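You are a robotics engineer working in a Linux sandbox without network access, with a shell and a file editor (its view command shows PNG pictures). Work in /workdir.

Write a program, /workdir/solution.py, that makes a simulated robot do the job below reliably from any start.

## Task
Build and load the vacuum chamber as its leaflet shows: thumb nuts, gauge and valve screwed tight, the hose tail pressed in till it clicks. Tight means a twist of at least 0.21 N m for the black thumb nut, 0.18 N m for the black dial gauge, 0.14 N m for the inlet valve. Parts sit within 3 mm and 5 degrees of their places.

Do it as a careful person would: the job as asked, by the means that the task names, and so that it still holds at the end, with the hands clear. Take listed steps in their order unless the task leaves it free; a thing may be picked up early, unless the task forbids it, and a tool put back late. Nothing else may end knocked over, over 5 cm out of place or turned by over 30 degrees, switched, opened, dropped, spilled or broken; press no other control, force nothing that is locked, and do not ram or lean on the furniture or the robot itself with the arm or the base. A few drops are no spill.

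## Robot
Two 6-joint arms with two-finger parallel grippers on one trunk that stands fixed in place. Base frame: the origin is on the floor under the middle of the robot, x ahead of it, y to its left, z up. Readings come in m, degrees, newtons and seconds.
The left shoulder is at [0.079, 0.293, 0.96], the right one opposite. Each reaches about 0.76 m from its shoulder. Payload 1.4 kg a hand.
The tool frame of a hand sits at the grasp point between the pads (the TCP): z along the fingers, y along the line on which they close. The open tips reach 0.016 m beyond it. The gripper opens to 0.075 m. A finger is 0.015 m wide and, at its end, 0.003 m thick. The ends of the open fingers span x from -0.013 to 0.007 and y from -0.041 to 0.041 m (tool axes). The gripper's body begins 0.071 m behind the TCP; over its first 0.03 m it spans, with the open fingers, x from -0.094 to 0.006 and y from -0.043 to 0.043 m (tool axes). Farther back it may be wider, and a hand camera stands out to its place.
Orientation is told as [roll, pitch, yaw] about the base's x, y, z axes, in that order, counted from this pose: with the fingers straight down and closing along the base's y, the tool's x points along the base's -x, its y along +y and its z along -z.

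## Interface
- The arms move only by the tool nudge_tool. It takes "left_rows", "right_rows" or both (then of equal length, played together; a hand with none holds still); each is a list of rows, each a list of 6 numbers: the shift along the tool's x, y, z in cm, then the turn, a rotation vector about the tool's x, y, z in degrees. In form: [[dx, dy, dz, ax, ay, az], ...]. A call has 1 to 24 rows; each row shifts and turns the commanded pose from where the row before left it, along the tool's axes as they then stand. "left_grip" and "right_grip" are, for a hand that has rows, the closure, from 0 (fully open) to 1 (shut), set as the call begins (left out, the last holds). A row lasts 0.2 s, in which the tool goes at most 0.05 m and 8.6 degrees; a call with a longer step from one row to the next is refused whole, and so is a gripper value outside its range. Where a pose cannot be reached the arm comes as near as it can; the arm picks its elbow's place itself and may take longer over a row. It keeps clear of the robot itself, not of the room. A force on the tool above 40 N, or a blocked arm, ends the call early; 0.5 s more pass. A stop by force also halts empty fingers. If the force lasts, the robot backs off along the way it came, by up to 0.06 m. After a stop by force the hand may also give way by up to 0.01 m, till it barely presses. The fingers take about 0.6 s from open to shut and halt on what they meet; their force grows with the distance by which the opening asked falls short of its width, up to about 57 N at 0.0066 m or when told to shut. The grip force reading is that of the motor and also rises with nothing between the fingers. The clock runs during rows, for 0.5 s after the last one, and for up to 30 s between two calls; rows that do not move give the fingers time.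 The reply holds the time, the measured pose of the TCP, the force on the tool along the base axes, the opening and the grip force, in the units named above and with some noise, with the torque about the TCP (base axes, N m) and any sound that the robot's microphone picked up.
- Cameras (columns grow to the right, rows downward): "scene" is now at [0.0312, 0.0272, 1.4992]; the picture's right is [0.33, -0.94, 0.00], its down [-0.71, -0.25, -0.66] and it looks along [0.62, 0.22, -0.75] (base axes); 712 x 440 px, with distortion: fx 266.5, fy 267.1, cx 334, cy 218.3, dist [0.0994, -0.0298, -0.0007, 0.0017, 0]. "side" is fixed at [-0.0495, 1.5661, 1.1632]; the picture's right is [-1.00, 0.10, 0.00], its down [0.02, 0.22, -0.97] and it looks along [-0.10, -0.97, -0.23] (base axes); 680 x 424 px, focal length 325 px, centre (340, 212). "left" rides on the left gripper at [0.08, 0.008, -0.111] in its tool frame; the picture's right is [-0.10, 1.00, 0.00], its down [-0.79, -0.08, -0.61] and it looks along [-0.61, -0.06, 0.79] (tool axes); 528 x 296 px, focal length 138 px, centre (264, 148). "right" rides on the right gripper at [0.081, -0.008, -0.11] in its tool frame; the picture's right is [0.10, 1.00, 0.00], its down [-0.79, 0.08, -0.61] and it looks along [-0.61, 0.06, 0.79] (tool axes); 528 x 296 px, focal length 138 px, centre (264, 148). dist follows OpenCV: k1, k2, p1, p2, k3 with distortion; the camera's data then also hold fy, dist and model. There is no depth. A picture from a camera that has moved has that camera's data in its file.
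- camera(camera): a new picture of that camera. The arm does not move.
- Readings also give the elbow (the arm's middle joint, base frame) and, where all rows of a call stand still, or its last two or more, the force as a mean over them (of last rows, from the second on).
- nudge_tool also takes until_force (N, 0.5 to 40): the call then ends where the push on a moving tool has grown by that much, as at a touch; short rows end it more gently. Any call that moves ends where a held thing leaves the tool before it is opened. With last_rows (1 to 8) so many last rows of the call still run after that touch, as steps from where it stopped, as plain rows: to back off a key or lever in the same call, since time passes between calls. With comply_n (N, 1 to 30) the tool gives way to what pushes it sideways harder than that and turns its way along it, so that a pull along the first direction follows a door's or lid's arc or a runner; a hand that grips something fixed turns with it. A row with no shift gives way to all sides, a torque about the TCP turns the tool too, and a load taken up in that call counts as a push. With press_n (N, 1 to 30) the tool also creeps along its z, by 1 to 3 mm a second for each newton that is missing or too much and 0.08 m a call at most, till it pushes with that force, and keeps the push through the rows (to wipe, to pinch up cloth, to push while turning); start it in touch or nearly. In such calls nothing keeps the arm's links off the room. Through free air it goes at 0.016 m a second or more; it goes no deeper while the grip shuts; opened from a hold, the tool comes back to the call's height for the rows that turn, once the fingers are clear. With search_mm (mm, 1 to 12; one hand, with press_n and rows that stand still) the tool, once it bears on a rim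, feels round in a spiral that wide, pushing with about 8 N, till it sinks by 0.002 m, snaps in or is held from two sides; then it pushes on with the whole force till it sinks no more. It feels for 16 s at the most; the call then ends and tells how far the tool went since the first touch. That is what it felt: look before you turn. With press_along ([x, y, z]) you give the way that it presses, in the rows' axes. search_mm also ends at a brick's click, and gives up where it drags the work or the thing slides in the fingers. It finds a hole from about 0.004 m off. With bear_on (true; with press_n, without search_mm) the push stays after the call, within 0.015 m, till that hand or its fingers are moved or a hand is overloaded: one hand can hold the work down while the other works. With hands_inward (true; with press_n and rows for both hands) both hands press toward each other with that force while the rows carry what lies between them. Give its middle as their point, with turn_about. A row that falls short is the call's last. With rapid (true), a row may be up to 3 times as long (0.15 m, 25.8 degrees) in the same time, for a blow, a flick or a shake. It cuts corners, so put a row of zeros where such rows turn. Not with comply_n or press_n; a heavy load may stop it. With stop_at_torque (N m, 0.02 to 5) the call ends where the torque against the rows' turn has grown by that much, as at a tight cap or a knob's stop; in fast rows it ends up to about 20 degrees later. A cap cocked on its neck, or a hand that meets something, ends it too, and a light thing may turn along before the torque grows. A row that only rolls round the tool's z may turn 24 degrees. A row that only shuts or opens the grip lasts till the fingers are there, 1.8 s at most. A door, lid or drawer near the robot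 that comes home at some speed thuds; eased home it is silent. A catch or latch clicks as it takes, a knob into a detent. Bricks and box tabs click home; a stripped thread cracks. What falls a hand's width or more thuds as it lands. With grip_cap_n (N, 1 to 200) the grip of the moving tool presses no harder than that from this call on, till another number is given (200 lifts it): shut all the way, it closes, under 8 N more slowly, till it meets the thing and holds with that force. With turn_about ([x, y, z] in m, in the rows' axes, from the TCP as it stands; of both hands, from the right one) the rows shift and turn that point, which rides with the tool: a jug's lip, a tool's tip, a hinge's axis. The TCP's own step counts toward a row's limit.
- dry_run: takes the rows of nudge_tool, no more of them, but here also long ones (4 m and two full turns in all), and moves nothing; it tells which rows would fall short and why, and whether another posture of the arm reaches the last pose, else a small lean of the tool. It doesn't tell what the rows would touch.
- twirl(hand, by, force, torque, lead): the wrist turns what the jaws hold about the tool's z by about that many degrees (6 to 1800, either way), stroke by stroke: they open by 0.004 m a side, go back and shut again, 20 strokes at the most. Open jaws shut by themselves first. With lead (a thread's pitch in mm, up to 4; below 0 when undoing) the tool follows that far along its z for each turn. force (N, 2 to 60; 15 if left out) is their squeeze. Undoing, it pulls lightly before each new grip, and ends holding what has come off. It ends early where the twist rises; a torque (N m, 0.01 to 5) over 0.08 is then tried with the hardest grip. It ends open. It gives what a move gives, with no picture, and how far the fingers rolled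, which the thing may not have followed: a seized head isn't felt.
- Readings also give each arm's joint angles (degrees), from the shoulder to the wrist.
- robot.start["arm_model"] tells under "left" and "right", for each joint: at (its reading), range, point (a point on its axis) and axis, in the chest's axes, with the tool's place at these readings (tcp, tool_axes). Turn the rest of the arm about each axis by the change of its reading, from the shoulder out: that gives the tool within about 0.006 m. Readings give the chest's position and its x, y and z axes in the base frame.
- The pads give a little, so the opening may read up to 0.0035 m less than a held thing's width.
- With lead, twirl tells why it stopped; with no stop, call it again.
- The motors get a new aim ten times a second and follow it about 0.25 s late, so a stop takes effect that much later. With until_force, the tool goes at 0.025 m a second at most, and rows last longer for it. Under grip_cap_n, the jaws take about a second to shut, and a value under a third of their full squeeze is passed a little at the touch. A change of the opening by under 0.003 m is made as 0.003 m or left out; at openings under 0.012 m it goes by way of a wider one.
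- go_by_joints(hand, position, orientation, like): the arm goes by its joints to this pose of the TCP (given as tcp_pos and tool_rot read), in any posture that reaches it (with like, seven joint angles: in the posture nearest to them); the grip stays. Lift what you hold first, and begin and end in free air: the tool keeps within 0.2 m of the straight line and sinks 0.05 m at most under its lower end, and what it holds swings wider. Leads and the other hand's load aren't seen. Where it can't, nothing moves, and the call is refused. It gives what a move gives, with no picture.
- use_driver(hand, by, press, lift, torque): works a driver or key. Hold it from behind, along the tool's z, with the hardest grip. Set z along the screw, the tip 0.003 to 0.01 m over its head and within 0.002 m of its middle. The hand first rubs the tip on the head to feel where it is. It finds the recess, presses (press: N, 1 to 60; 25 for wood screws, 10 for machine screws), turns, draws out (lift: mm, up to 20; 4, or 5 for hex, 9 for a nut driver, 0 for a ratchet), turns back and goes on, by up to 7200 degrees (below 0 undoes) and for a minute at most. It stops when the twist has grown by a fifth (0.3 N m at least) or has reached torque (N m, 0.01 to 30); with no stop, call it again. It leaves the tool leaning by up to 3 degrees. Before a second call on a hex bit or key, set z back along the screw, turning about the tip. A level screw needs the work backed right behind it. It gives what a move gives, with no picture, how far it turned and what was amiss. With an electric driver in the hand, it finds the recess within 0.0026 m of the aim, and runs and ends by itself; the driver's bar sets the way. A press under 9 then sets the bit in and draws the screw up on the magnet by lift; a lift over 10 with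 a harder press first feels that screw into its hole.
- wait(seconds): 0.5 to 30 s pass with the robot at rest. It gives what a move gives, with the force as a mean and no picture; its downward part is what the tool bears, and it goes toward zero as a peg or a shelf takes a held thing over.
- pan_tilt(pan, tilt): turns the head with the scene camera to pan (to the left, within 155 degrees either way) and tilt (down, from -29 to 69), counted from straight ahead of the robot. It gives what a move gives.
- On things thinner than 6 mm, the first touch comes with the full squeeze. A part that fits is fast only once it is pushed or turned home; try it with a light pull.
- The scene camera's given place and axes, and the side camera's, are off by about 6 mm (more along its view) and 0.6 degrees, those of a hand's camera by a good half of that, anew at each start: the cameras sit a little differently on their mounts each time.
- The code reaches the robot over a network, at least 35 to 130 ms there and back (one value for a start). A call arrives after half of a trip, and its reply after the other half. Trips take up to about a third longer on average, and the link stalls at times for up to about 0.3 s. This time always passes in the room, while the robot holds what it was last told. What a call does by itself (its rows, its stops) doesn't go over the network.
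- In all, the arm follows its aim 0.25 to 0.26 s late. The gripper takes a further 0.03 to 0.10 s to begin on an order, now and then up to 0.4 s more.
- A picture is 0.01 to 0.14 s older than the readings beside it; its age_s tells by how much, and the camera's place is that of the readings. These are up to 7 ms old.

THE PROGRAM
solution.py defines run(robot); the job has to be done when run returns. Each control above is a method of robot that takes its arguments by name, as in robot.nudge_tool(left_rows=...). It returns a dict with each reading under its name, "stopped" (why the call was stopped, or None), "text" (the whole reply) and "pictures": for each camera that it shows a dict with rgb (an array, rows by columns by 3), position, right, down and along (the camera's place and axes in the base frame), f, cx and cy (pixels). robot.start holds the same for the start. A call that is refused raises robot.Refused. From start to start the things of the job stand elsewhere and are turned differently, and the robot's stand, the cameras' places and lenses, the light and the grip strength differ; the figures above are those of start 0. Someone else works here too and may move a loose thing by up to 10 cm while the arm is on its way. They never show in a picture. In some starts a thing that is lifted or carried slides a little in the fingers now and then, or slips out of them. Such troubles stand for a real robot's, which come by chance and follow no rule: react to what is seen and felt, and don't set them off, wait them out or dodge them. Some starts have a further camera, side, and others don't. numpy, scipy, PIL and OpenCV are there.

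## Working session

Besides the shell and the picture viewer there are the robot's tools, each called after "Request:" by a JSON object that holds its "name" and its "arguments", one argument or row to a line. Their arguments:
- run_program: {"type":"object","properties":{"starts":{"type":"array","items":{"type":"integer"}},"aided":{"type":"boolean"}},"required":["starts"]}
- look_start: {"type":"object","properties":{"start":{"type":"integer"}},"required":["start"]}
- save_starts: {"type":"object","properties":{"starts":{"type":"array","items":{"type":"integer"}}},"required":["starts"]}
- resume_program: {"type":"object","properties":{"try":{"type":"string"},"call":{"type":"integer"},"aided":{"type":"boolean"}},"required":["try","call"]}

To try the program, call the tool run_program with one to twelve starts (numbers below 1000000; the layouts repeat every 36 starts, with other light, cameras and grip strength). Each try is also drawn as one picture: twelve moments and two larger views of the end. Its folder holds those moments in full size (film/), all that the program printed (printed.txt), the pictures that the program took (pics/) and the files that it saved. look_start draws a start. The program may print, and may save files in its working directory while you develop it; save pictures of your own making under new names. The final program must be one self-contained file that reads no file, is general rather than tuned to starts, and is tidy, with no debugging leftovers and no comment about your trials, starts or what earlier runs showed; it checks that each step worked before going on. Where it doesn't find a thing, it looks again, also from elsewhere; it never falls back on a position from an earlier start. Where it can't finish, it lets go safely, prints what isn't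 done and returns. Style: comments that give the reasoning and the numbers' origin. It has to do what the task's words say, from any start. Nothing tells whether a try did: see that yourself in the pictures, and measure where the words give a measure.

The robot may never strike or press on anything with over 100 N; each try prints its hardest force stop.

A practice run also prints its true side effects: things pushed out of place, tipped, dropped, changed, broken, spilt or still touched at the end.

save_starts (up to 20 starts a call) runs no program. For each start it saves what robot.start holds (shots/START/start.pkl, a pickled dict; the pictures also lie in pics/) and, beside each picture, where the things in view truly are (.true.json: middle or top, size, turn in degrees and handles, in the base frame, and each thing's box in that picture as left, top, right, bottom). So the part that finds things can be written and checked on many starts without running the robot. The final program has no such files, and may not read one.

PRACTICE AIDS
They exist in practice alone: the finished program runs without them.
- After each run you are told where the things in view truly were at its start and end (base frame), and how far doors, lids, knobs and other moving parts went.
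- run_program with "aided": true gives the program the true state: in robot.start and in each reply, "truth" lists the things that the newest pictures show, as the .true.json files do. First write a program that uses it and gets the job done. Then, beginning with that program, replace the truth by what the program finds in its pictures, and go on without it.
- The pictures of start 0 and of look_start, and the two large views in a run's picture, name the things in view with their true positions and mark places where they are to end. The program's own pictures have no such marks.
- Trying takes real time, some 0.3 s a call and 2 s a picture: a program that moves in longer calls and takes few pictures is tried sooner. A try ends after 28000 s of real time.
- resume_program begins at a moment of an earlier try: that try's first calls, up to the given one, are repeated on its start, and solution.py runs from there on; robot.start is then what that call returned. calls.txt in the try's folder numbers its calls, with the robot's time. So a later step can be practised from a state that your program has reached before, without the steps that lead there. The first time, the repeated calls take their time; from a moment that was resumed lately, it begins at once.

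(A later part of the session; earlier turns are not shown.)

```bash
cd /workdir && ls && wc -l src/*.py && cat src/ib_seeking.py
```

```text
backups
build.py
dev
keep
pics
runs
shots
solution.py
src
start0
   184 src/a_geometry.py
   164 src/b_shapes.py
   226 src/c_vision.py
   381 src/d_arm.py
   157 src/e_calibration.py
   183 src/f_parts.py
   150 src/g_finding.py
   148 src/h_planning.py
   247 src/i_cell.py
   242 src/ib_seeking.py
   139 src/j_grips.py
   393 src/k_handling.py
   246 src/l_arranging.py
   213 src/m_screwing.py
   228 src/n_job.py
  3301 total


# ---------------------------------------------------------------------------
# Finding a part again after it has fallen or has been moved. What differs from the first
# pictures, and has its colours, tells where to look; two close pictures tell how it lies.
# ---------------------------------------------------------------------------

HUES = {**{kind: paint[0][0] for kind, (_, paint) in PAINT.items()},
        **dict.fromkeys(("washer", "sinker", "lid"), "haze grey white"),
        "blank": "maple red", "ring": "blue grey", "base": "blue grey white", "tube": "haze grey wood",
        "valve": "brass maple red grey", "gauge": "black white grey brass",
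        "tail": "brass brass maple"}  # from afar, thin brass blurs to maple's colour
SEARCH_STEP = 3 * MM  # about a pixel of the head's camera
PROPPED = {"blank": (25, 50, 72), "tail": (70, 115)}  # further tilts at which a part may lie against something


def hue_share(view, kind, pixels):
    if kind not in view.hues:
        view.hues[kind] = sum(map(colour_shares(view).get, HUES[kind].split()))
    return sample(view.hues[kind], pixels) * view.usable(pixels)


def changes(view, before, places):
    """How surely the places look different in two pictures; a pixel's shift between them doesn't count."""
    now, then = sample(view.colour(), view.project(places)), before.project(places)
    low, high = (sample(spread(before.colour(), np.ones((3, 3))), then) for spread in (cv2.erode, cv2.dilate))
    differs = norm(np.maximum(np.maximum(low - now, now - high), 0) * [1, 2, 2])
    return np.where(before.usable(then), np.minimum(differs / 10, 1), 0.5)


def cheapest(places, costs, apart):
    """Costs and places, the cheapest first, no two nearer than `apart`."""
    costs = costs.copy()
    while costs.min() < np.inf:
        place = places[costs.argmin()]
        yield costs.min(), place
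        costs[norm(places - place) < apart] = np.inf


def reach_to(arm, points):
    return norm(points[..., :2] - arm.chain.root[:2])


class Seeking(Cell):
    def nearer_arm(self, thing):
        return min(self.arms, key=lambda arm: reach_to(arm, thing.T[:3, 3]))

    def on_floor(self, places, known):
        """The places brought to what a part would lie on there: the table, or a wide, flat thing."""
        places = places * [1, 1, 0] + TABLE * EZ
        for thing in known:
            if thing.kind in ("tray", "base", "lid", "battens", "stand"):
                plate = thing.body[0]
                over = plate.sideways(apply(inverse(thing.T), places)[..., :2]) < 0
                places[..., 2] = np.maximum(places[..., 2], over * (thing.T[2, 3] + plate.high))
        return places

    def lookouts(self):
        """Ever new pictures of the table: from the head, then from the hands."""
        yield self.look_over()
        behind = self.one("base").T[:3, 3] + 0.12 * EX  # what the chamber hides from the head
        for arm in self.arms:
            if self.watch(arm, behind + around(30, 0) * MM, pose(at=behind + EX), steep=True):
                yield self.look(arm)
        for turn_number in range(1, len(HEAD_TURNS)):
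            yield self.look_over(turn_number)
        for arm, place in itertools.product(self.arms, SURVEY[::2]):
            with contextlib.suppress(Failed):
                self.go(arm, self.posture(arm, place), 0.035)
                yield self.look(arm)

    def in_sight(self, view, places, thing):
        hiding = [(t.solids, t.T) for t in self.standing([thing])] + view.hands
        return view.usable(view.project(places)) & unhidden(places, view.T[:3, 3], hiding)

    def blots(self, view, places, thing):
        """How much each of a grid of places looks like a lost part in a picture."""
        before = min(self.first_views, key=lambda first: norm(first.T[:3, 3] - view.T[:3, 3]))
        odds = changes(view, before, places) * hue_share(view, thing.kind, view.project(places))
        odds[odds > 0.1] *= self.in_sight(view, places[odds > 0.1], thing)
        # A blot of the part's own size counts; a wider one is something else.
        width = thing.size.max() / 2.5 / SEARCH_STEP
        return (cv2.GaussianBlur(odds, (0, 0), width) - cv2.GaussianBlur(odds, (0, 0), 3 * width)).ravel()

    def misleading(self, places, thing):
        """Which of a grid of places are beside something else that has a lost part's colours."""
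        first, hues = self.first_views[0], set(HUES[thing.kind].split())
        alike = cv2.dilate(hue_share(first, thing.kind, first.project(places)), np.ones((9, 9))) > 0.5
        for other in self.standing([thing]):
            if hues.intersection(HUES.get(other.kind, "").split()):
                alike |= other.shadow_distance(places) < 8 * MM
        return alike.ravel()

    def sightings(self, thing, lost_at, views):
        """Ever new places where a lost part may lie: the likeliest, by all the views so far that show them."""
        low, high = WORKSPACE
        xs, ys = (np.arange(a, b, SEARCH_STEP) for a, b in zip((self.front, low[1]), (high[0], self.left_end)))
        floor = self.on_floor(grid(xs, ys, 0), self.standing([thing]))
        places = floor + max(thing.size.min() / 2, 2 * MM) * EZ
        rows, blots = places.reshape(len(ys), len(xs), 3), []
        prior = np.where(self.misleading(rows, thing), 0.25, 1) / (1 + (norm(floor - lost_at) / 0.2) ** 2)
        for lookout in self.lookouts():
            views.append(lookout)
            blots += [self.blots(view, rows, thing) for view in views[len(blots):]]
            some = np.flatnonzero(np.max(blots, 0) > 0.03)
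            if len(some):
                showing = sum(self.in_sight(view, places[some], thing) for view in views)
                merits = (prior * np.maximum(blots, 0).sum(0))[some] / (showing + 1)
                place = floor[some[merits.argmax()]]
                note("  sightings", merits.max(), place * 1000)  #dev
                yield place
                prior[norm(floor - place) < 0.6 * thing.size.max() + 12 * MM] *= 0.2

    def can_lie(self, thing, T, filling):
        """Whether a part, given by points that fill it, would rest on something at T, and not inside anything."""
        points, known = apply(T, filling), [t for t in self.standing([thing]) if t.kind != "unknown"]
        gaps = np.array([points[:, 2] - TABLE] + [t.distance(points, 10 * MM) for t in known])
        depths = -gaps[[True] + [bool(t.solids) for t in known]].min(0)
        sunk = (depths > 3 * MM).mean() > 0.25 or (T[2, 2] < -0.7 and depths.max() > 6 * MM)  # upright, it may be in a hole
        twins = [norm(apply(t.T, t.middle) - apply(T, t.middle)) for t in known if t.kind == thing.kind]
        return gaps.min() < 6 * MM and not sunk and min(twins, default=1) > np.median(thing.size) / 2

    def lying_guesses(self, view, thing, place):
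        """For each way in which a part can lie, the four poses near a place that suit a picture's edges best."""
        others, guesses = self.hiding(thing), []
        for rest in thing.rests() + [turn(tilt * DEG * EY) for tilt in PROPPED.get(thing.kind, ())]:
            slid = []
            for T in thing.laid_out(rest, place, 15 * DEG):
                outline = Outline(view, thing.solids, T, others)
                if len(outline.at) > 5:
                    shift, merit = outline.best_slide(T, 10 * MM + thing.size.max() / 3)
                    slid.append((merit, shifted(T, shift)))
            guesses += [T for _, T in sorted(slid, key=lambda guess: -guess[0])[:4]]
        return guesses

    def lying_fit(self, views, thing, place, last):
        """How a part lies near a place, if not as it did `last`: (how well that matches, its pose)."""
        def near(T, to=place, within=25 * MM + thing.size.max() / 2):
            return norm((apply(T, thing.middle) - to)[:2]) < within

        former, filling = [last, thing.taken_from[0], thing.home], self.random.uniform(*thing.bounds, (2000, 3))
        filling = filling[thing.distance(apply(thing.T, filling), MM) < 0]
        others = self.hiding(thing)

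        def rated(T, propped):
            """Each edge found speaks for a pose and each missing one against; a propped pose needs more."""
            spread = level_spread(T, (6, 6, 6, 10, 10, 10) if propped else (5, 5, 1.5, 1, 1, 8))
            fit = Fit(views, thing.solids, T, spread, others, (7, 5, 3, 2, 1.5, 1.5)[not propped:])
            outlines = [o for o in (Outline(view, thing.solids, fit.T, others) for view in views) if len(o.at)]
            if fit.seen < 0.3 or not outlines or not near(fit.T) or not self.can_lie(thing, fit.T, filling):
                return -np.inf, 0.0, T
            hue = np.hstack([hue_share(o.view, thing.kind, o.at + 1.5 * o.normals) for o in outlines]).mean()
            seen = sum(len(o.at) / o.whole for o in outlines) / len(views)
            match = fit.match / np.sqrt(thing.plainness) * min(hue / 0.4, 1) * min(seen / 0.4, 1)
            return (match - 0.3 - 0.1 * propped) * sum(o.weights.sum() for o in outlines), match, fit.T

        fits, foot = [(-np.inf, 0.0, last)], place
        for view, starts in ((views[0], list(filter(near, former))), (views[-1], [])):  # then round the best so far
            # The tray's outline is the same either way round.
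            fits += [rated(T, propped) for T in starts + self.lying_guesses(view, thing, foot)
                     for propped in (False, True) if thing.kind != "tray" or T[:3, 0] @ last[:3, 0] > 0]
            _, match, T = max(fits, key=lambda fit: fit[0])
            foot = np.r_[apply(T, thing.middle)[:2], apply(T, thing.corners)[:, 2].min()] if match > 0.25 else place
        leaders = []
        for _, match, T in sorted(fits, key=lambda fit: -fit[0]):
            leaders += [T] * bool(match > 0.25 and all(tilt_of(inverse(T) @ other) > 40 * DEG for other in leaders))
        if thing.kind == "tail":  # turned end for end about its collar, it looks much the same
            leaders = [U for T in leaders for U in (T, T @ pose(turn(np.pi * EX), thing.solids[0].high * EZ))]
        # A fit may suit only one picture, and be too near to that camera or too far.
        for T, view, step in itertools.product(leaders[:3], views, (-8, -4, 0, 4, 8)):
            fits.append(rated(shifted(T, step * MM * unit(apply(T, thing.middle) - view.T[:3, 3])), True))
        for attempt in range(27):  # shake the best three, ever less
            T = sorted(fits, key=lambda fit: -fit[0])[attempt % 3][2] @ pose(at=thing.middle)
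            shake = self.random.normal(0, np.repeat([5 * MM, 16 * DEG], 3)) * (1 - attempt / 27)
            fits.append(rated(T @ nudged(shake) @ pose(at=-thing.middle), True))
        self.all_fits = fits  #dev
        _, match, T = max(fits, key=lambda fit: fit[0])
        if not any(near(T, apply(old, thing.middle), thing.size.max() / 2) for old in former):
            # Edges that were there from the start belong to something else.
            before = Fit(nearest_views(self.first_views, T, 3)[1:], thing.solids, T, (3, 3, 2, 1, 1, 1), reaches=(2, 1.5))
            match -= max(before.match - 0.15, 0)
        return match, T

    def keep_off(self, thing, place, radius):
        """While a part is sought, the hands stay over the height that it may have near a place."""
        height = max(15 * MM, *(np.ptp(thing.corners @ rest[2]) for rest in thing.rests()))
        room = Round((thing.size.max() / 2 + radius) / MM, (-400, height / MM))
        self.things = self.things + [Thing("unknown", flat(*place), [room])]

    def close_views(self, thing, place, last):
        """Two pictures of a place, taken across each other."""
        points, views = place + around(thing.size.max() / 2 + 10 * MM, 10 * MM), []
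        nearer = min(self.arms, key=lambda arm: reach_to(arm, place))
        if norm((apply(last, thing.middle) - place)[:2]) > MM or apply(last, thing.corners)[:, 2].min() > place[2] + 15 * MM:
            thing.T = thing.laid_out(np.eye(3), place)[0]
        self.keep_off(thing, place, 15 * MM)
        for arm in (nearer, nearer, self.other(nearer), self.other(nearer)):
            if len(views) < 2:
                with contextlib.suppress(Failed):
                    self.park(self.other(arm))
                if self.watch(arm, points, views[0].T if views else pose(at=place + EX), steep=True, sought=thing):
                    views.append(self.look(arm))
        return views

    def best_find(self, thing):
        """The best fit of a part at the places where it may have got to: (how well that matches, its pose)."""
        last, lost_at = thing.T, self.on_floor(apply(thing.T, thing.middle), self.standing([thing]))
        best, views, known = (0.0, last), [], self.things
        for view, gone in itertools.product(self.first_views, known):
            if norm((gone.T - gone.first_T)[:3, 3]) > 20 * MM:  # the first pictures don't tell what it hid
                view.cover(apply(inverse(view.T) @ gone.first_T, gone.corners), 3)
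        self.keep_off(thing, np.r_[lost_at[:2], TABLE], 0.1)
        self.things += [Thing("unknown", last, thing.body)] * (thing.fitted or thing.on_tray)
        try:
            for tries, place in enumerate(itertools.chain([lost_at], self.sightings(thing, lost_at, views)), 1):
                close = self.close_views(thing, place, last)
                views += close
                if close:
                    best = max(best, self.lying_fit(close, thing, place, last), key=lambda found: found[0])
                note("  inspected", thing.kind, place * 1000, best[0], fmt(best[1]))  #dev
                stayed = norm(apply(best[1], thing.middle) - apply(last, thing.middle)) < 3.5 * MM and not thing.sought
                if best[0] > (0.5 if stayed else 0.68 - 0.03 * tries) or tries > 9:
                    break
        finally:
            self.things, thing.T = known, last
        return best[0], thing.right_way_up(best[1])

    def locate(self, thing):
        """Search for a part. One that was built in counts as there unless it is plainly seen elsewhere."""
        last, (match, T) = thing.T, self.best_find(thing)
        shift = apply(T, thing.middle) - apply(last, thing.middle)
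        least = (4 if thing.kind == "lid" else 7) * DEG  # off its stand, the lid leans on the boss under it
        tipped = tilt_of(inverse(T) @ last) > np.clip(6 * MM / thing.size.max(), least, 20 * DEG)
        as_before = abs(shift[2]) < 3.5 * MM and not tipped and not toppled(last)
        seated, thing.sought = thing.on_tray or thing.fitted, True
        if match < (0.6 if seated else 0.45) or (seated and as_before and norm(shift) < 3.5 * MM):
            return
        thing.on_tray = thing.fitted = False
        if as_before:
            self.set_pose(thing, T)
        else:
            thing.T = T
```

```bash
cd /workdir && cat src/k_handling.py
```

```text
# ---------------------------------------------------------------------------
# Handling: taking a part, bringing it over its place under both hands' cameras, setting it in.
# ---------------------------------------------------------------------------

SQUEEZE = {"ring": 8, "washer": 40, "cradle": 20, "black gasket": 20, "red gasket": 20, "nut": 40,
           "sinker": 35, "gauge": 35, "valve": 35, "tube": 45}  # N; the rest take the full grip
FULL_SQUEEZE = 200
LIFT, HOVER = 26 * MM, 13 * MM
APPROACH = {"base": 40 * MM, "tube": 42 * MM}  # the fingers' way down, where it is longer than LIFT
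NO_OFFSET = np.zeros(6)


def nearest_turn(T, like, symmetry):
    """T turned about its own axis, as its symmetry allows, to lie as near as it can to `like`."""
    angle = yaw_of(inverse(T) @ like)
    return T @ flat(yaw=angle - (wrapped(angle, 2 * np.pi / symmetry) if symmetry else 0))


def pushing(*forces):
    return [np.r_[force, 0, 0, 0] for force in forces]


class Seat:
    """Where a part goes: `at` in the target's axes. Heights over that, in mm: `entry`, where it first meets
    what guides it; `rise`, from where it comes straight down; `drop`, where it is let go. It has `play` to
    each side, and its yaw matters as much as it moves a point at `lever`. It comes from `aside` of a neighbour,
    and on its way down it `passes` closely round a part."""

    def __init__(self, target, at, entry, rise, play, lever=0, drop=0, aside=0 * EX, passes=None):
        self.target, self.expected, self.at = target, target.T, pose(at=np.array(at) * MM)
        self.entry, self.rise, self.play, self.lever, self.drop = np.array([entry, rise, play, lever, drop]) * MM
        self.aside, self.passes, self.eyes = aside * MM, passes, []  # the last: the hands whose cameras see it

    @property
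    def place(self):
        return self.target.T @ self.at

    def facing(self, T, arm):
        """T turned as near to the held part as the seat allows."""
        return nearest_turn(T, arm.part, arm.held.symmetry if self.lever else 0)


class Handling(Seeking):
    # ----- taking

    def on_table(self, thing, T=None):
        """The end of a plan at which a part lies now, or would lie at T."""
        there = thing if T is None else Thing(thing.kind, T)
        poses = [there.T] if toppled(there.T) else thing.alike(there.T)
        return poses, APPROACH.get(thing.kind, LIFT), SIDE_ROOM, self.standing([thing]) + [there]

    def find_again(self, thing, arm, doubt=8 * MM, seen=None):
        """Look at a part from nearby; returns its pose as this arm reads it, which was `seen` last time."""
        view, correction = self.look(arm), np.eye(4)
        if thing.on_tray or thing.fitted:  # a small part's own outline tells its distance poorly
            correction, seen = self.anchored(view, self.one("tray" if thing.on_tray else "base")), None
        T = thing.T if seen is None else seen
        fit = self.sight(view, thing, T, doubt, *((0.1, 0.2) if thing.on_tray else (1.2, 5)))
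        note("  sight", thing.kind, (fit.T[:3, 3] - thing.T[:3, 3]) * 1000, yaw_of(fit.T @ inverse(thing.T)) / DEG, fit.match, fit.seen)  #dev
        if fit.seen > 0.2:  # else it is hidden from here, and the grip will tell
            # A part that was moved a little still matches by up to 0.5.
            least = 0.35 if thing.sought or thing.on_tray or thing.fitted else 0.55
            if fit.match < least * (1 if thing.kind == "lid" else thing.plainness):  # the lid shows well on wood
                raise Missing(thing)
            self.set_pose(thing, fit.T)
            T = fit.T
        T = inverse(correction) @ T
        return turned(pose(thing.T[:3, :3], T[:3, 3]), yaw_of(T @ inverse(thing.T)) * EZ)

    def reach_for(self, plan, thing, side_room=SIDE_ROOM, find=None):
        """Bring the open fingers round a part; returns the grip's pose in the tool's axes."""
        arm, held_at = plan.arm, inverse(thing.T) @ plan.poses[0] @ plan.grip.T
        way = upright_ways(arm, thing.T @ held_at, APPROACH.get(thing.kind, LIFT))
        self.make_room(arm, way)
        arm.set_opening(plan.grip.span + 2 * side_room)
        self.go(arm, way[-1])
        T = find() if find else self.find_again(thing, arm, (25 if thing.kind in PAINT else 10) * MM)
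        arm.move(arm.hover(T @ held_at, 10 * MM, aside=3.5 * MM), 0.01)
        goal = (find() if find else self.find_again(thing, arm, seen=T)) @ held_at
        arm.trim(goal, side_room / 10, 25 * MM * (thing.kind == "blank"))  # its pocket keeps a blank from turning
        if 0 < plan.grip.tip < 1 * MM:  # a thin part on a bare top: the fingertips have to rest on that
            arm.swing_to(goal[2, 3] + 3 * MM)
            arm.dip(goal[2, 3] - 5 * MM)
            goal[2, 3] = arm.tool[2, 3] + plan.grip.tip
        else:
            arm.swing_to(goal[2, 3])
        note("  at grasp", (arm.tool[:3, 3] - goal[:3, 3]) * 1000, turn_vector(arm.tool @ inverse(goal)) / DEG)  #dev
        if norm(arm.tool[:3, 3] - goal[:3, 3]) > 6 * MM:
            thing.missed.append((arm.side, goal[:3, :3]))
            raise Failed(f"the fingers do not get round the {thing.kind}")
        return inverse(arm.tool) @ goal

    def close_on(self, arm, thing, grip):
        arm.grip(0, grip_cap_n=SQUEEZE.get(thing.kind, FULL_SQUEEZE))
        note("  opening", arm.opening * 1000, arm.reading("finger_force"))  #dev
        # The pads give by up to 3.5 mm; a curved wall reads 2 mm thicker than it is.
        if not max(grip.width - 4 * MM, 1 * MM) < arm.opening < grip.width + 4 * MM:
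            thing.missed.append((arm.side, arm.tool[:3, :3]))
            raise Failed(f"the fingers closed to {arm.opening / MM:.1f} mm on the {thing.kind}")

    def take(self, plan, thing):
        arm, grip, miss = plan.arm, plan.grip, self.reach_for(plan, thing)
        self.close_on(arm, thing, grip)
        if thing.on_tray:  # a strained hand would jam the part in its pocket
            arm.rest()
        # The closing fingers centre the part between them, and square it.
        in_hand = shifted(turned(miss, np.cross(miss[:3, 1], EY)), -miss[1, 3] * EY) @ inverse(grip.T)
        arm.held, arm.in_hand, arm.as_taken, arm.grasp = thing, in_hand, in_hand, grip
        thing.taken_from, thing.missed, start = (thing.T, thing.on_tray), [], arm.tool
        thing.on_tray = thing.fitted = thing.sought = False
        arm.rise(LIFT)
        if (arm.tool - start)[2, 3] < LIFT / 3:
            T, thing.on_tray = thing.taken_from
            self.let_go(arm, T, LIFT, SIDE_ROOM)
            raise Failed(f"the {thing.kind} does not come up")
        self.check_hold(arm, [self.look(arm)], 0.03)

    def check_hold(self, arm, views, margin, correction=np.eye(4)):
        """See how the part sits in the fingers; a change has to match better by `margin`.

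        Between the pads a part can only slide, and swing about the line of grip.
        """
        thing, tool = arm.held, correction @ arm.tool
        if not arm.holds:
            raise Failed(f"the {thing.kind} has left the fingers")
        line, scale = tool[:3, 1], np.repeat([MM, DEG], 3)
        level = unit(np.cross(line, EZ))
        pads = pose(np.column_stack([level, line, np.cross(level, line)]), apply(tool, 10 * MM * EZ))
        own = inverse(tool @ arm.as_taken) @ pads
        to_part = np.kron(np.eye(2), own[:3, :3])
        to_part[:3, 3:] = np.cross(own[:3, 3], own[:3, :3].T).T
        spread = np.diag([2, 1.5, 2, 3, 5, 3] if arm.grasp.rough else [2, 0.5, 2, 0.5, 1.5, 0.7])
        sight = unit(apply(inverse(pads), views[0].T[:3, 3]) * [1, 0, 1])
        if len(views) == 1 and thing.kind in ("washer", "ring", "nut"):  # a small outline tells little of its distance
            spread[:3, :3] -= 1.7 * np.outer(sight, sight)
        steps = np.vstack([spread[::2, ::2]] + [(*far * sight[::2], 0) for far in (3, 6) if len(views) > 1])
        spread = to_part * scale @ spread

        def best(slips, prior=None):
            starts = [pads @ nudged(scale * [x, 0, z, 0, swing, 0]) @ inverse(pads) @ tool @ arm.in_hand
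                      for x, z, swing in slips]
            return max((self.fit(views, thing, spread @ spread.T, start if prior is None else prior,
                                 (3, 2, 1.5, 1.5), start) for start in starts), key=lambda fit: fit.odds)

        fit = best([(0, 0, 0), *steps, *-steps], tool @ arm.as_taken)
        if fit.match < (0.8 if thing.kind == "blank" else 0.45):  # its long edges still match if it slides along them
            far = best([*itertools.product([0], (0, -5, -10), range(-24, 25, 8)), (0, -15, 0), (0, -20, 0)])
            if far.match > fit.match + 0.11:
                fit, arm.as_taken = far, inverse(tool) @ far.T
                note("    SLID")  #dev
        kept = self.fit(views, thing, [0.01] * 6, tool @ arm.in_hand, (1.5,))
        change = inverse(pads) @ fit.T @ inverse(tool @ arm.in_hand) @ pads  #dev
        note("    held", change[:3, 3] * 1000, turn_vector(change) / DEG, fit.match, kept.match, fit.seen, arm.opening * 1000)  #dev
        if max(fit.match, kept.match) < 0.2 * thing.plainness and fit.seen > 0.4:
            raise Failed(f"the {thing.kind} is not seen in the fingers")
        margin = 0.3 if thing.kind in ("washer", "tube") else margin  # what lies behind easily passes for their edges
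        if fit.match > max(kept.match + margin, 0.3 * thing.plainness):
            arm.in_hand = inverse(tool) @ fit.T

    # ----- lining up

    def in_seat(self, thing, seat):
        """The end of a plan at which a part is let go in its seat."""
        poses = thing.alike(lifted(seat.place, seat.drop), any_turn=not seat.lever)
        return poses, seat.rise - seat.drop, SEAT_ROOM, self.standing([thing])

    def carry(self, arm, seat):
        """Bring the held part over its seat, turned as suits the way it now sits in the fingers."""
        thing, actual = arm.held, copy.copy(arm.grasp)
        actual.T, actual.cost = inverse(arm.in_hand), -20
        plan = best_plan([arm], thing, [self.in_seat(thing, seat)], [actual, arm.grasp])
        if not plan.arm:
            raise Failed(f"the {thing.kind} can't be set in with this grip")
        mouth = lifted(plan.poses[0], seat.entry - seat.drop)
        way = upright_ways(arm, mouth @ plan.grip.T, seat.rise - seat.entry)
        tops = arm.chain.solve(np.array([shifted(arm.chain.tool(way[-1]), k * seat.aside) for k in (0, 1, 2)]))
        roomy = arm.room(tops) > DEG
        roomy[roomy] = Space(arm, self.standing()).clearance(tops[roomy], arm.opening) > 4 * MM
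        self.make_room(arm, way)
        self.go(arm, tops[max(np.flatnonzero(roomy), default=0)], 0.02)
        foot = apply(mouth, thing.corners[::max(len(thing.corners) // 12, 1)] * [1, 1, 0.3])
        other, camera = self.other(arm), arm.chain.tool(way[0]) @ arm.mount
        by_feel = seat.target.kind == "rod"
        seat.eyes = [arm, other] if not by_feel and self.watch(other, foot, camera, way) else [arm]
        self.come_over(arm, seat, self.sight_seat(arm, seat, [arm]))
        checkpoint(self, "over " + thing.kind)  #dev

    def pass_over(self, arm, gate):
        """Lower the tube through a pose where it clears the sinker's corners by only 7 mm."""
        arm.move(arm.hover(gate, 10 * MM))
        arm.trim(gate, 1.2 * MM)
        arm.swing_to(gate[2, 3] - 3 * MM)
        note("    gate", (arm.part - gate)[:3, 3] * 1000)  #dev
        arm.move(lifted(gate, -25 * MM) @ inverse(arm.in_hand), 0.005)

    def come_over(self, arm, seat, goal):
        """Go to hover over a pose of the held part, by stages: a part that lands on something presses only lightly."""
        if seat.passes and arm.part[2, 3] > seat.passes.T[2, 3] + 15 * MM:
            self.pass_over(arm, lifted(goal, seat.passes.T[2, 3] + 12 * MM - goal[2, 3]))
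        start, end = arm.tool, shifted(arm.hover(goal, HOVER), seat.aside)
        heights = [start[2, 3] - 40 * MM] * bool(seat.aside.any() and start[2, 3] - end[2, 3] > 50 * MM)
        for height in heights + [end[2, 3]]:
            arm.move(shifted(end, (start - end)[:3, 3] * (height - end[2, 3]) / max(start[2, 3] - end[2, 3], MM)), 0.006)
            if arm.tool[2, 3] > height + 12 * MM:
                raise Failed(f"the {arm.held.kind} meets something on its way down")

    def sight_seat(self, arm, seat, eyes):
        """See how the held part and its seat lie; returns the seat's mouth as the arm reads it."""
        snapshot(self, seat, eyes)  #dev
        views, target, base = [self.look(hand) for hand in eyes], seat.target, self.one("base")
        correction = [self.anchored(view, base) for view in views][0]
        if target is not base:
            others = self.hiding(target, *[t for t in (base, self.one("lid")) if target.kind in ("rod", "port")])
            spread = np.array([1, 1, 0.5, 0.3, 0.3, 1]) * len(views) / 2
            fit = Fit(views, target.solids, seat.expected, spread, others, (2.5, 2, 1.5, 1.5))
            note("    target", (fit.T[:3, 3] - seat.expected[:3, 3]) * 1000, fit.match, fit.seen)  #dev
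            target.T = fit.T if fit.match > 0.3 and fit.seen > 0.6 else target.T
        if seat.passes and len(views) > 1 and not (seat.passes.sought or self.sits(seat.passes, views)):
            raise Missing(seat.passes)
        # Against the steel lid a single picture is faint: it has to speak clearly for a change.
        self.check_hold(arm, views, 0.15 if len(views) == 1 else 0, correction)
        return seat.facing(inverse(correction) @ lifted(seat.place, seat.entry), arm)

    def line_up(self, arm, seat, offset=NO_OFFSET, within=0.3 * MM):
        """Bring the held part to a few millimetres over its seat's mouth, shifted and turned by `offset`."""
        for _ in range(7):
            mouth = self.sight_seat(arm, seat, seat.eyes)
            goal = shifted(turned(mouth, offset[3:]), offset[:3])
            miss, above = arm.landing_miss(goal), arm.part[2, 3] - goal[2, 3]
            askew = tilt_of(inverse(goal) @ arm.landing(goal))
            note("    miss", miss[:2] * 1000, miss[2] / DEG, "askew", askew / DEG, "above", above * 1000)  #dev
            wide = min(norm(miss[:2]), norm(miss[:2] + seat.aside[:2])) > 6 * MM
            if wide or abs(miss[2]) > 3 * DEG or askew > 2.5 * DEG or not 0.5 * MM < above < 2 * HOVER:
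                self.come_over(arm, seat, goal)
            elif above < 8 * MM and norm(miss * [1, 1, seat.lever]) < 3 * MM:
                arm.trim(goal, max(within, seat.play / 3), seat.lever)
                return mouth
            # The wrist lifts the part as it steps outward, and lowers it as it steps inward.
            if arm.landing_miss(goal)[:2] @ unit(goal[:2, 3] - arm.chain.root[:2]) > 2 * MM:
                arm.swing_to(goal[2, 3] + 5 * MM)
            arm.trim(goal, 0.8 * MM, seat.lever)
            arm.swing_to(goal[2, 3] + 5 * MM)
        raise Failed(f"the {arm.held.kind} does not come to rest over its seat")

    # ----- setting in and letting go

    def peck_in(self, arm, seat, pecks=9):
        """Sink the part into the mouth, and return that. While it lands on the rim, try where the hole most likely is.

        The hole is sought among guesses (x, y, z, yaw). The cameras place it to about 0.5 mm, now and then to 1.2;
        a single camera is less sure along its line of sight, and there the rim's height tells how far off it was.
        """
        depth, scale, count = min(7 * MM, seat.entry - seat.drop), np.array([1, 1, seat.lever]), 900
        sight = unit(arm.part[:3, 3] - (arm.tool @ arm.mount)[:3, 3]) * (2.0 if len(seat.eyes) == 1 else 0.5)
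        guesses = (self.random.normal(size=(count, 4)) * self.random.choice([0.5, 0.5, 1.2], (count, 1))
                   + np.outer(self.random.normal(size=count), np.r_[sight, 0])) * MM / arm.held.plainness
        holes, rims, offset = guesses[:, [0, 1, 3]] * [1, 1, 0.6 * (seat.lever > 0)], [], NO_OFFSET
        odds, near = np.ones(count), np.exp(-cdist(holes, holes, "sqeuclidean") / (2 * seat.play ** 2))
        for _ in range(pecks):
            mouth = self.line_up(arm, seat, offset)
            at, rim = -arm.landing_miss(mouth) * scale, np.median(rims) if rims else 0.3 * MM
            deep = min(rim, 0.3 * MM) + 0.6 * depth
            for beyond in (5 * MM, depth + 2 * MM, depth + 6 * MM):
                arm.dip(mouth[2, 3] - beyond)
                under = mouth[2, 3] - arm.part[2, 3]
                if under > deep or -(0.8 if rims else 2) * MM < under - rim < 1 * MM:
                    break
            note("    under", under * 1000, "at", at * 1000, (arm.part - mouth)[:2, 3] * 1000)  #dev
            if under > deep:
                return mouth
            rims.append(under)
            odds *= 1 - 0.8 * np.exp(-(norm(holes - at) / seat.play) ** 4)
            # The wrist and the pads give by about 0.3 mm under a peck.
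            level = np.exp(-0.5 * ((np.median(rims[:3]) - 0.3 * MM + guesses[:, 2]) / (0.6 * MM)) ** 2) + 0.01
            x, y, yaw = holes[np.argmax(near @ (odds * level))] / np.maximum(scale, 1e-6)
            offset = np.array([x, y, 0, 0, 0, yaw])
            arm.swing_to(mouth[2, 3] - min(under, 0) + 4.5 * MM)
        return None

    def hook_on(self, arm, seat, back):
        """Thread a washer or a nut on its rod, from `back` mm short of it, and return the seat's mouth.

        Tipped, it lets the edge of the rod's end reach into its hole even if it is 2 mm off. Drawing the hole's
        wall against the rod then centres it, and there it is levelled.
        """
        space = Space(arm, self.standing())

        def ease(tip):  # drawn away from the robot, it slides more readily
            q = arm.chain.solve(turned(lifted(arm.part, -HOVER), tip) @ inverse(arm.in_hand))
            return min(arm.room(q) / DEG, 8) - 2 * np.nan_to_num(space.crowding(q, arm.opening)) - 5 * tip @ arm.tool[:3, 1]

        tip = max((way * 17 * DEG * unit(arm.tool[:3, 1] * [1, 1, 0]) for way in (1, -1)), key=ease)
        ahead = unit(np.cross(EZ, tip))  # the side that is raised
        arm.move(shifted(turned(arm.part, tip), -back * MM * ahead) @ inverse(arm.in_hand), 0.015)
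        mouth = self.line_up(arm, seat, np.r_[-back * MM * ahead, tip], 0.7 * MM)
        arm.dip(mouth[2, 3] - 4 * MM)
        if arm.part[2, 3] > mouth[2, 3] + 1.5 * MM:
            arm.dip(mouth[2, 3] - 5 * MM)
        def tell(label):  #dev
            d = (arm.part - mouth)[:3, 3] * 1000  #dev
            note("    hook", label, np.array([d @ ahead, d @ unit(tip), d[2]]), "tip", tip @ arm.tool[:3, 1] / DEG, arm.reading("contact_force"))  #dev
        tell("touch")  #dev
        touch, point, force = arm.part[:3, 3], arm.in_hand[:3, 3], -2 * EZ
        if abs(touch[2] - mouth[2, 3]) > 3.3 * MM:  # whatever it rests on, that is not the rod's end
            return None
        for pull in (2.5, 4, 6):
            last, force = force, pull * ahead - 2 * EZ
            arm.move(shifted(arm.tool, 3 * MM * ahead - MM * EZ), 0.001, push=pushing(last, force), at=point)
            tell(f"swept{pull}")  #dev
            gone = arm.part[:3, 3] - touch
            if gone @ ahead > 11 * MM:
                return None
            if gone[2] < -2.5 * MM:
                break
        level = pose(mouth[:3, :3], arm.part[:3, 3] - 3 * MM * EZ)
        arm.move(level @ inverse(arm.in_hand), 0.012, push=pushing(force, 2.5 * (ahead - EZ), -2 * EZ), at=point)
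        tell("level")  #dev
        level = arm.part[:3, 3]
        if touch[2] - level[2] < 3.5 * MM:
            return None
        arm.move(shifted(arm.tool, -3 * MM * ahead), push=pushing(-2 * EZ, -2 * ahead), at=point)
        tell("tug")  #dev
        return mouth if (level - arm.part[:3, 3]) @ ahead < 7 * MM else None  # beside the rod it comes away

    def lower(self, arm, seat, mouth):
        """Go on down from the mouth, harder while the part sticks; tells whether it got there."""
        goal, point = lifted(mouth, seat.drop - seat.entry), arm.in_hand[:3, 3]
        for force in (1 if seat.drop else 2, 3, 5):
            arm.move(goal @ inverse(arm.in_hand), 0.003, push=pushing(0 * EZ, -force * EZ), at=point)
            short = arm.part[:3, 3] - goal[:3, 3]
            note("    down", short * 1000, turn_vector(arm.part @ inverse(goal)) / DEG)  #dev
            if short[2] < 2.5 * MM:
                break
        return short[2] < 2.5 * MM and norm(short[:2]) < seat.play + 4.5 * MM

    def set_in(self, arm, seat):
        if seat.drop >= seat.entry:  # the fingers can't follow it in, but it has play enough to fall into place
            mouth = self.line_up(arm, seat)
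            return arm.swing_to(mouth[2, 3])
        over = arm.tool
        for back in (4, 7.5, 1, 5.5, None) if seat.target.kind == "rod" else [None]:
            mouth = self.hook_on(arm, seat, back) if back else self.peck_in(arm, seat)
            if mouth is not None and self.lower(arm, seat, mouth):
                return None
            arm.rise(over[2, 3] - arm.tool[2, 3])
            arm.move(over)
        raise Failed(f"the {arm.held.kind} does not go into its seat")

    def let_go(self, arm, T, rise, side_room):
        arm.held.T, arm.held = T, None
        arm.rest()  # what the part stands on takes over its weight
        arm.grip(arm.grasp.width + 2 * side_room)
        arm.rise(rise)

    def sits(self, thing, views):
        """Whether a part that was built in is seen in its place."""
        starts = [shifted(thing.T, 2 * MM * way) for way in (0 * EZ, EZ, EX, -EX, EY, -EY)]
        fit = max((self.fit(views, thing, (1, 1, 1.5, 1.5, 1.5, 3), reaches=(3, 2, 1.5, 1.5), start=start)
                   for start in starts), key=lambda fit: fit.match)
        note("  SITS", thing.kind, (fit.T - thing.T)[:3, 3] * 1000, turn_vector(fit.T @ inverse(thing.T)) / DEG, fit.match, fit.seen)  #dev
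        return fit.match > 0.45 * thing.plainness and norm((fit.T - thing.T)[:3, 3]) < 4.5 * MM

    def sight_ring(self, ring, arm):
        """A ring's place in its port as this arm reads it, and how far beside that it lies: NaN if it isn't there."""
        view, port = self.look(arm), lifted(ring.T, RECESS * MM)
        correction = self.anchored(view, self.one("base"))
        collar = Fit([view], SHAPES["collar"][0], port, (2, 2, 2, 0.3, 0.3, 0.1), reaches=(3, 2, 1.5, 1.5))
        T = shifted(ring.T, (collar.T - port)[:3, 3] * (collar.match > 0.4))
        fit = max((self.fit([view], ring, (3, 3, 0.7, 5, 5, 0.1), lifted(T, MM), (2, 1.5, 1.5), shifted(T, start))
                   for start in grid([-2, 0, 2], [-2, 0, 2], 1) * MM), key=lambda fit: fit.odds)
        note("  RING", (fit.T - T)[:3, 3] * 1000, fit.match, (T - ring.T)[:3, 3] * 1000, collar.match)  #dev
        return inverse(correction) @ T, (fit.T - T)[:2, 3] * (1 if fit.match > 0.45 else np.nan)

    def centre_ring(self, ring, arm):
        """A screw would wedge a ring that has caught on the rim of its recess into the hole. So the fingers
        close round the recess, to the ring's width, and push it in. Tells whether the ring is on its port."""
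        for tip in (1, 0.3, 1.7, 0.6):  # mm over the rim; the hand's height is known no better than these differ
            off = self.sight_ring(ring, arm)[1]
            if not norm(off) > 1.4 * MM:  # in the recess it measures up to 1.1 mm
                return norm(off) >= 0
            poses = [flat(*ring.T[:3, 3], np.arctan2(off[1], off[0]) + yaw * DEG) for yaw in (0, -20, 20, 160, 180, 200)]
            grips = [Grip((0, 0), 0, lean, 20, RECESS + tip, RECESS + tip + 2) for lean in LEANS]
            plan = best_plan(self.arms, ring, [(poses, LIFT, 5 * MM, self.standing([ring]))], grips)
            if plan.arm:
                arm = plan.arm
                note("  PUSH", arm.side, plan.cost, plan.grip.lean / DEG)  #dev
                self.reach_for(plan, ring, 5 * MM, lambda: self.sight_ring(ring, arm)[0])
                arm.grip(20 * MM)
                arm.grip(28 * MM)
                arm.rise(LIFT)
        return norm(self.sight_ring(ring, arm)[1]) < 3 * MM
```

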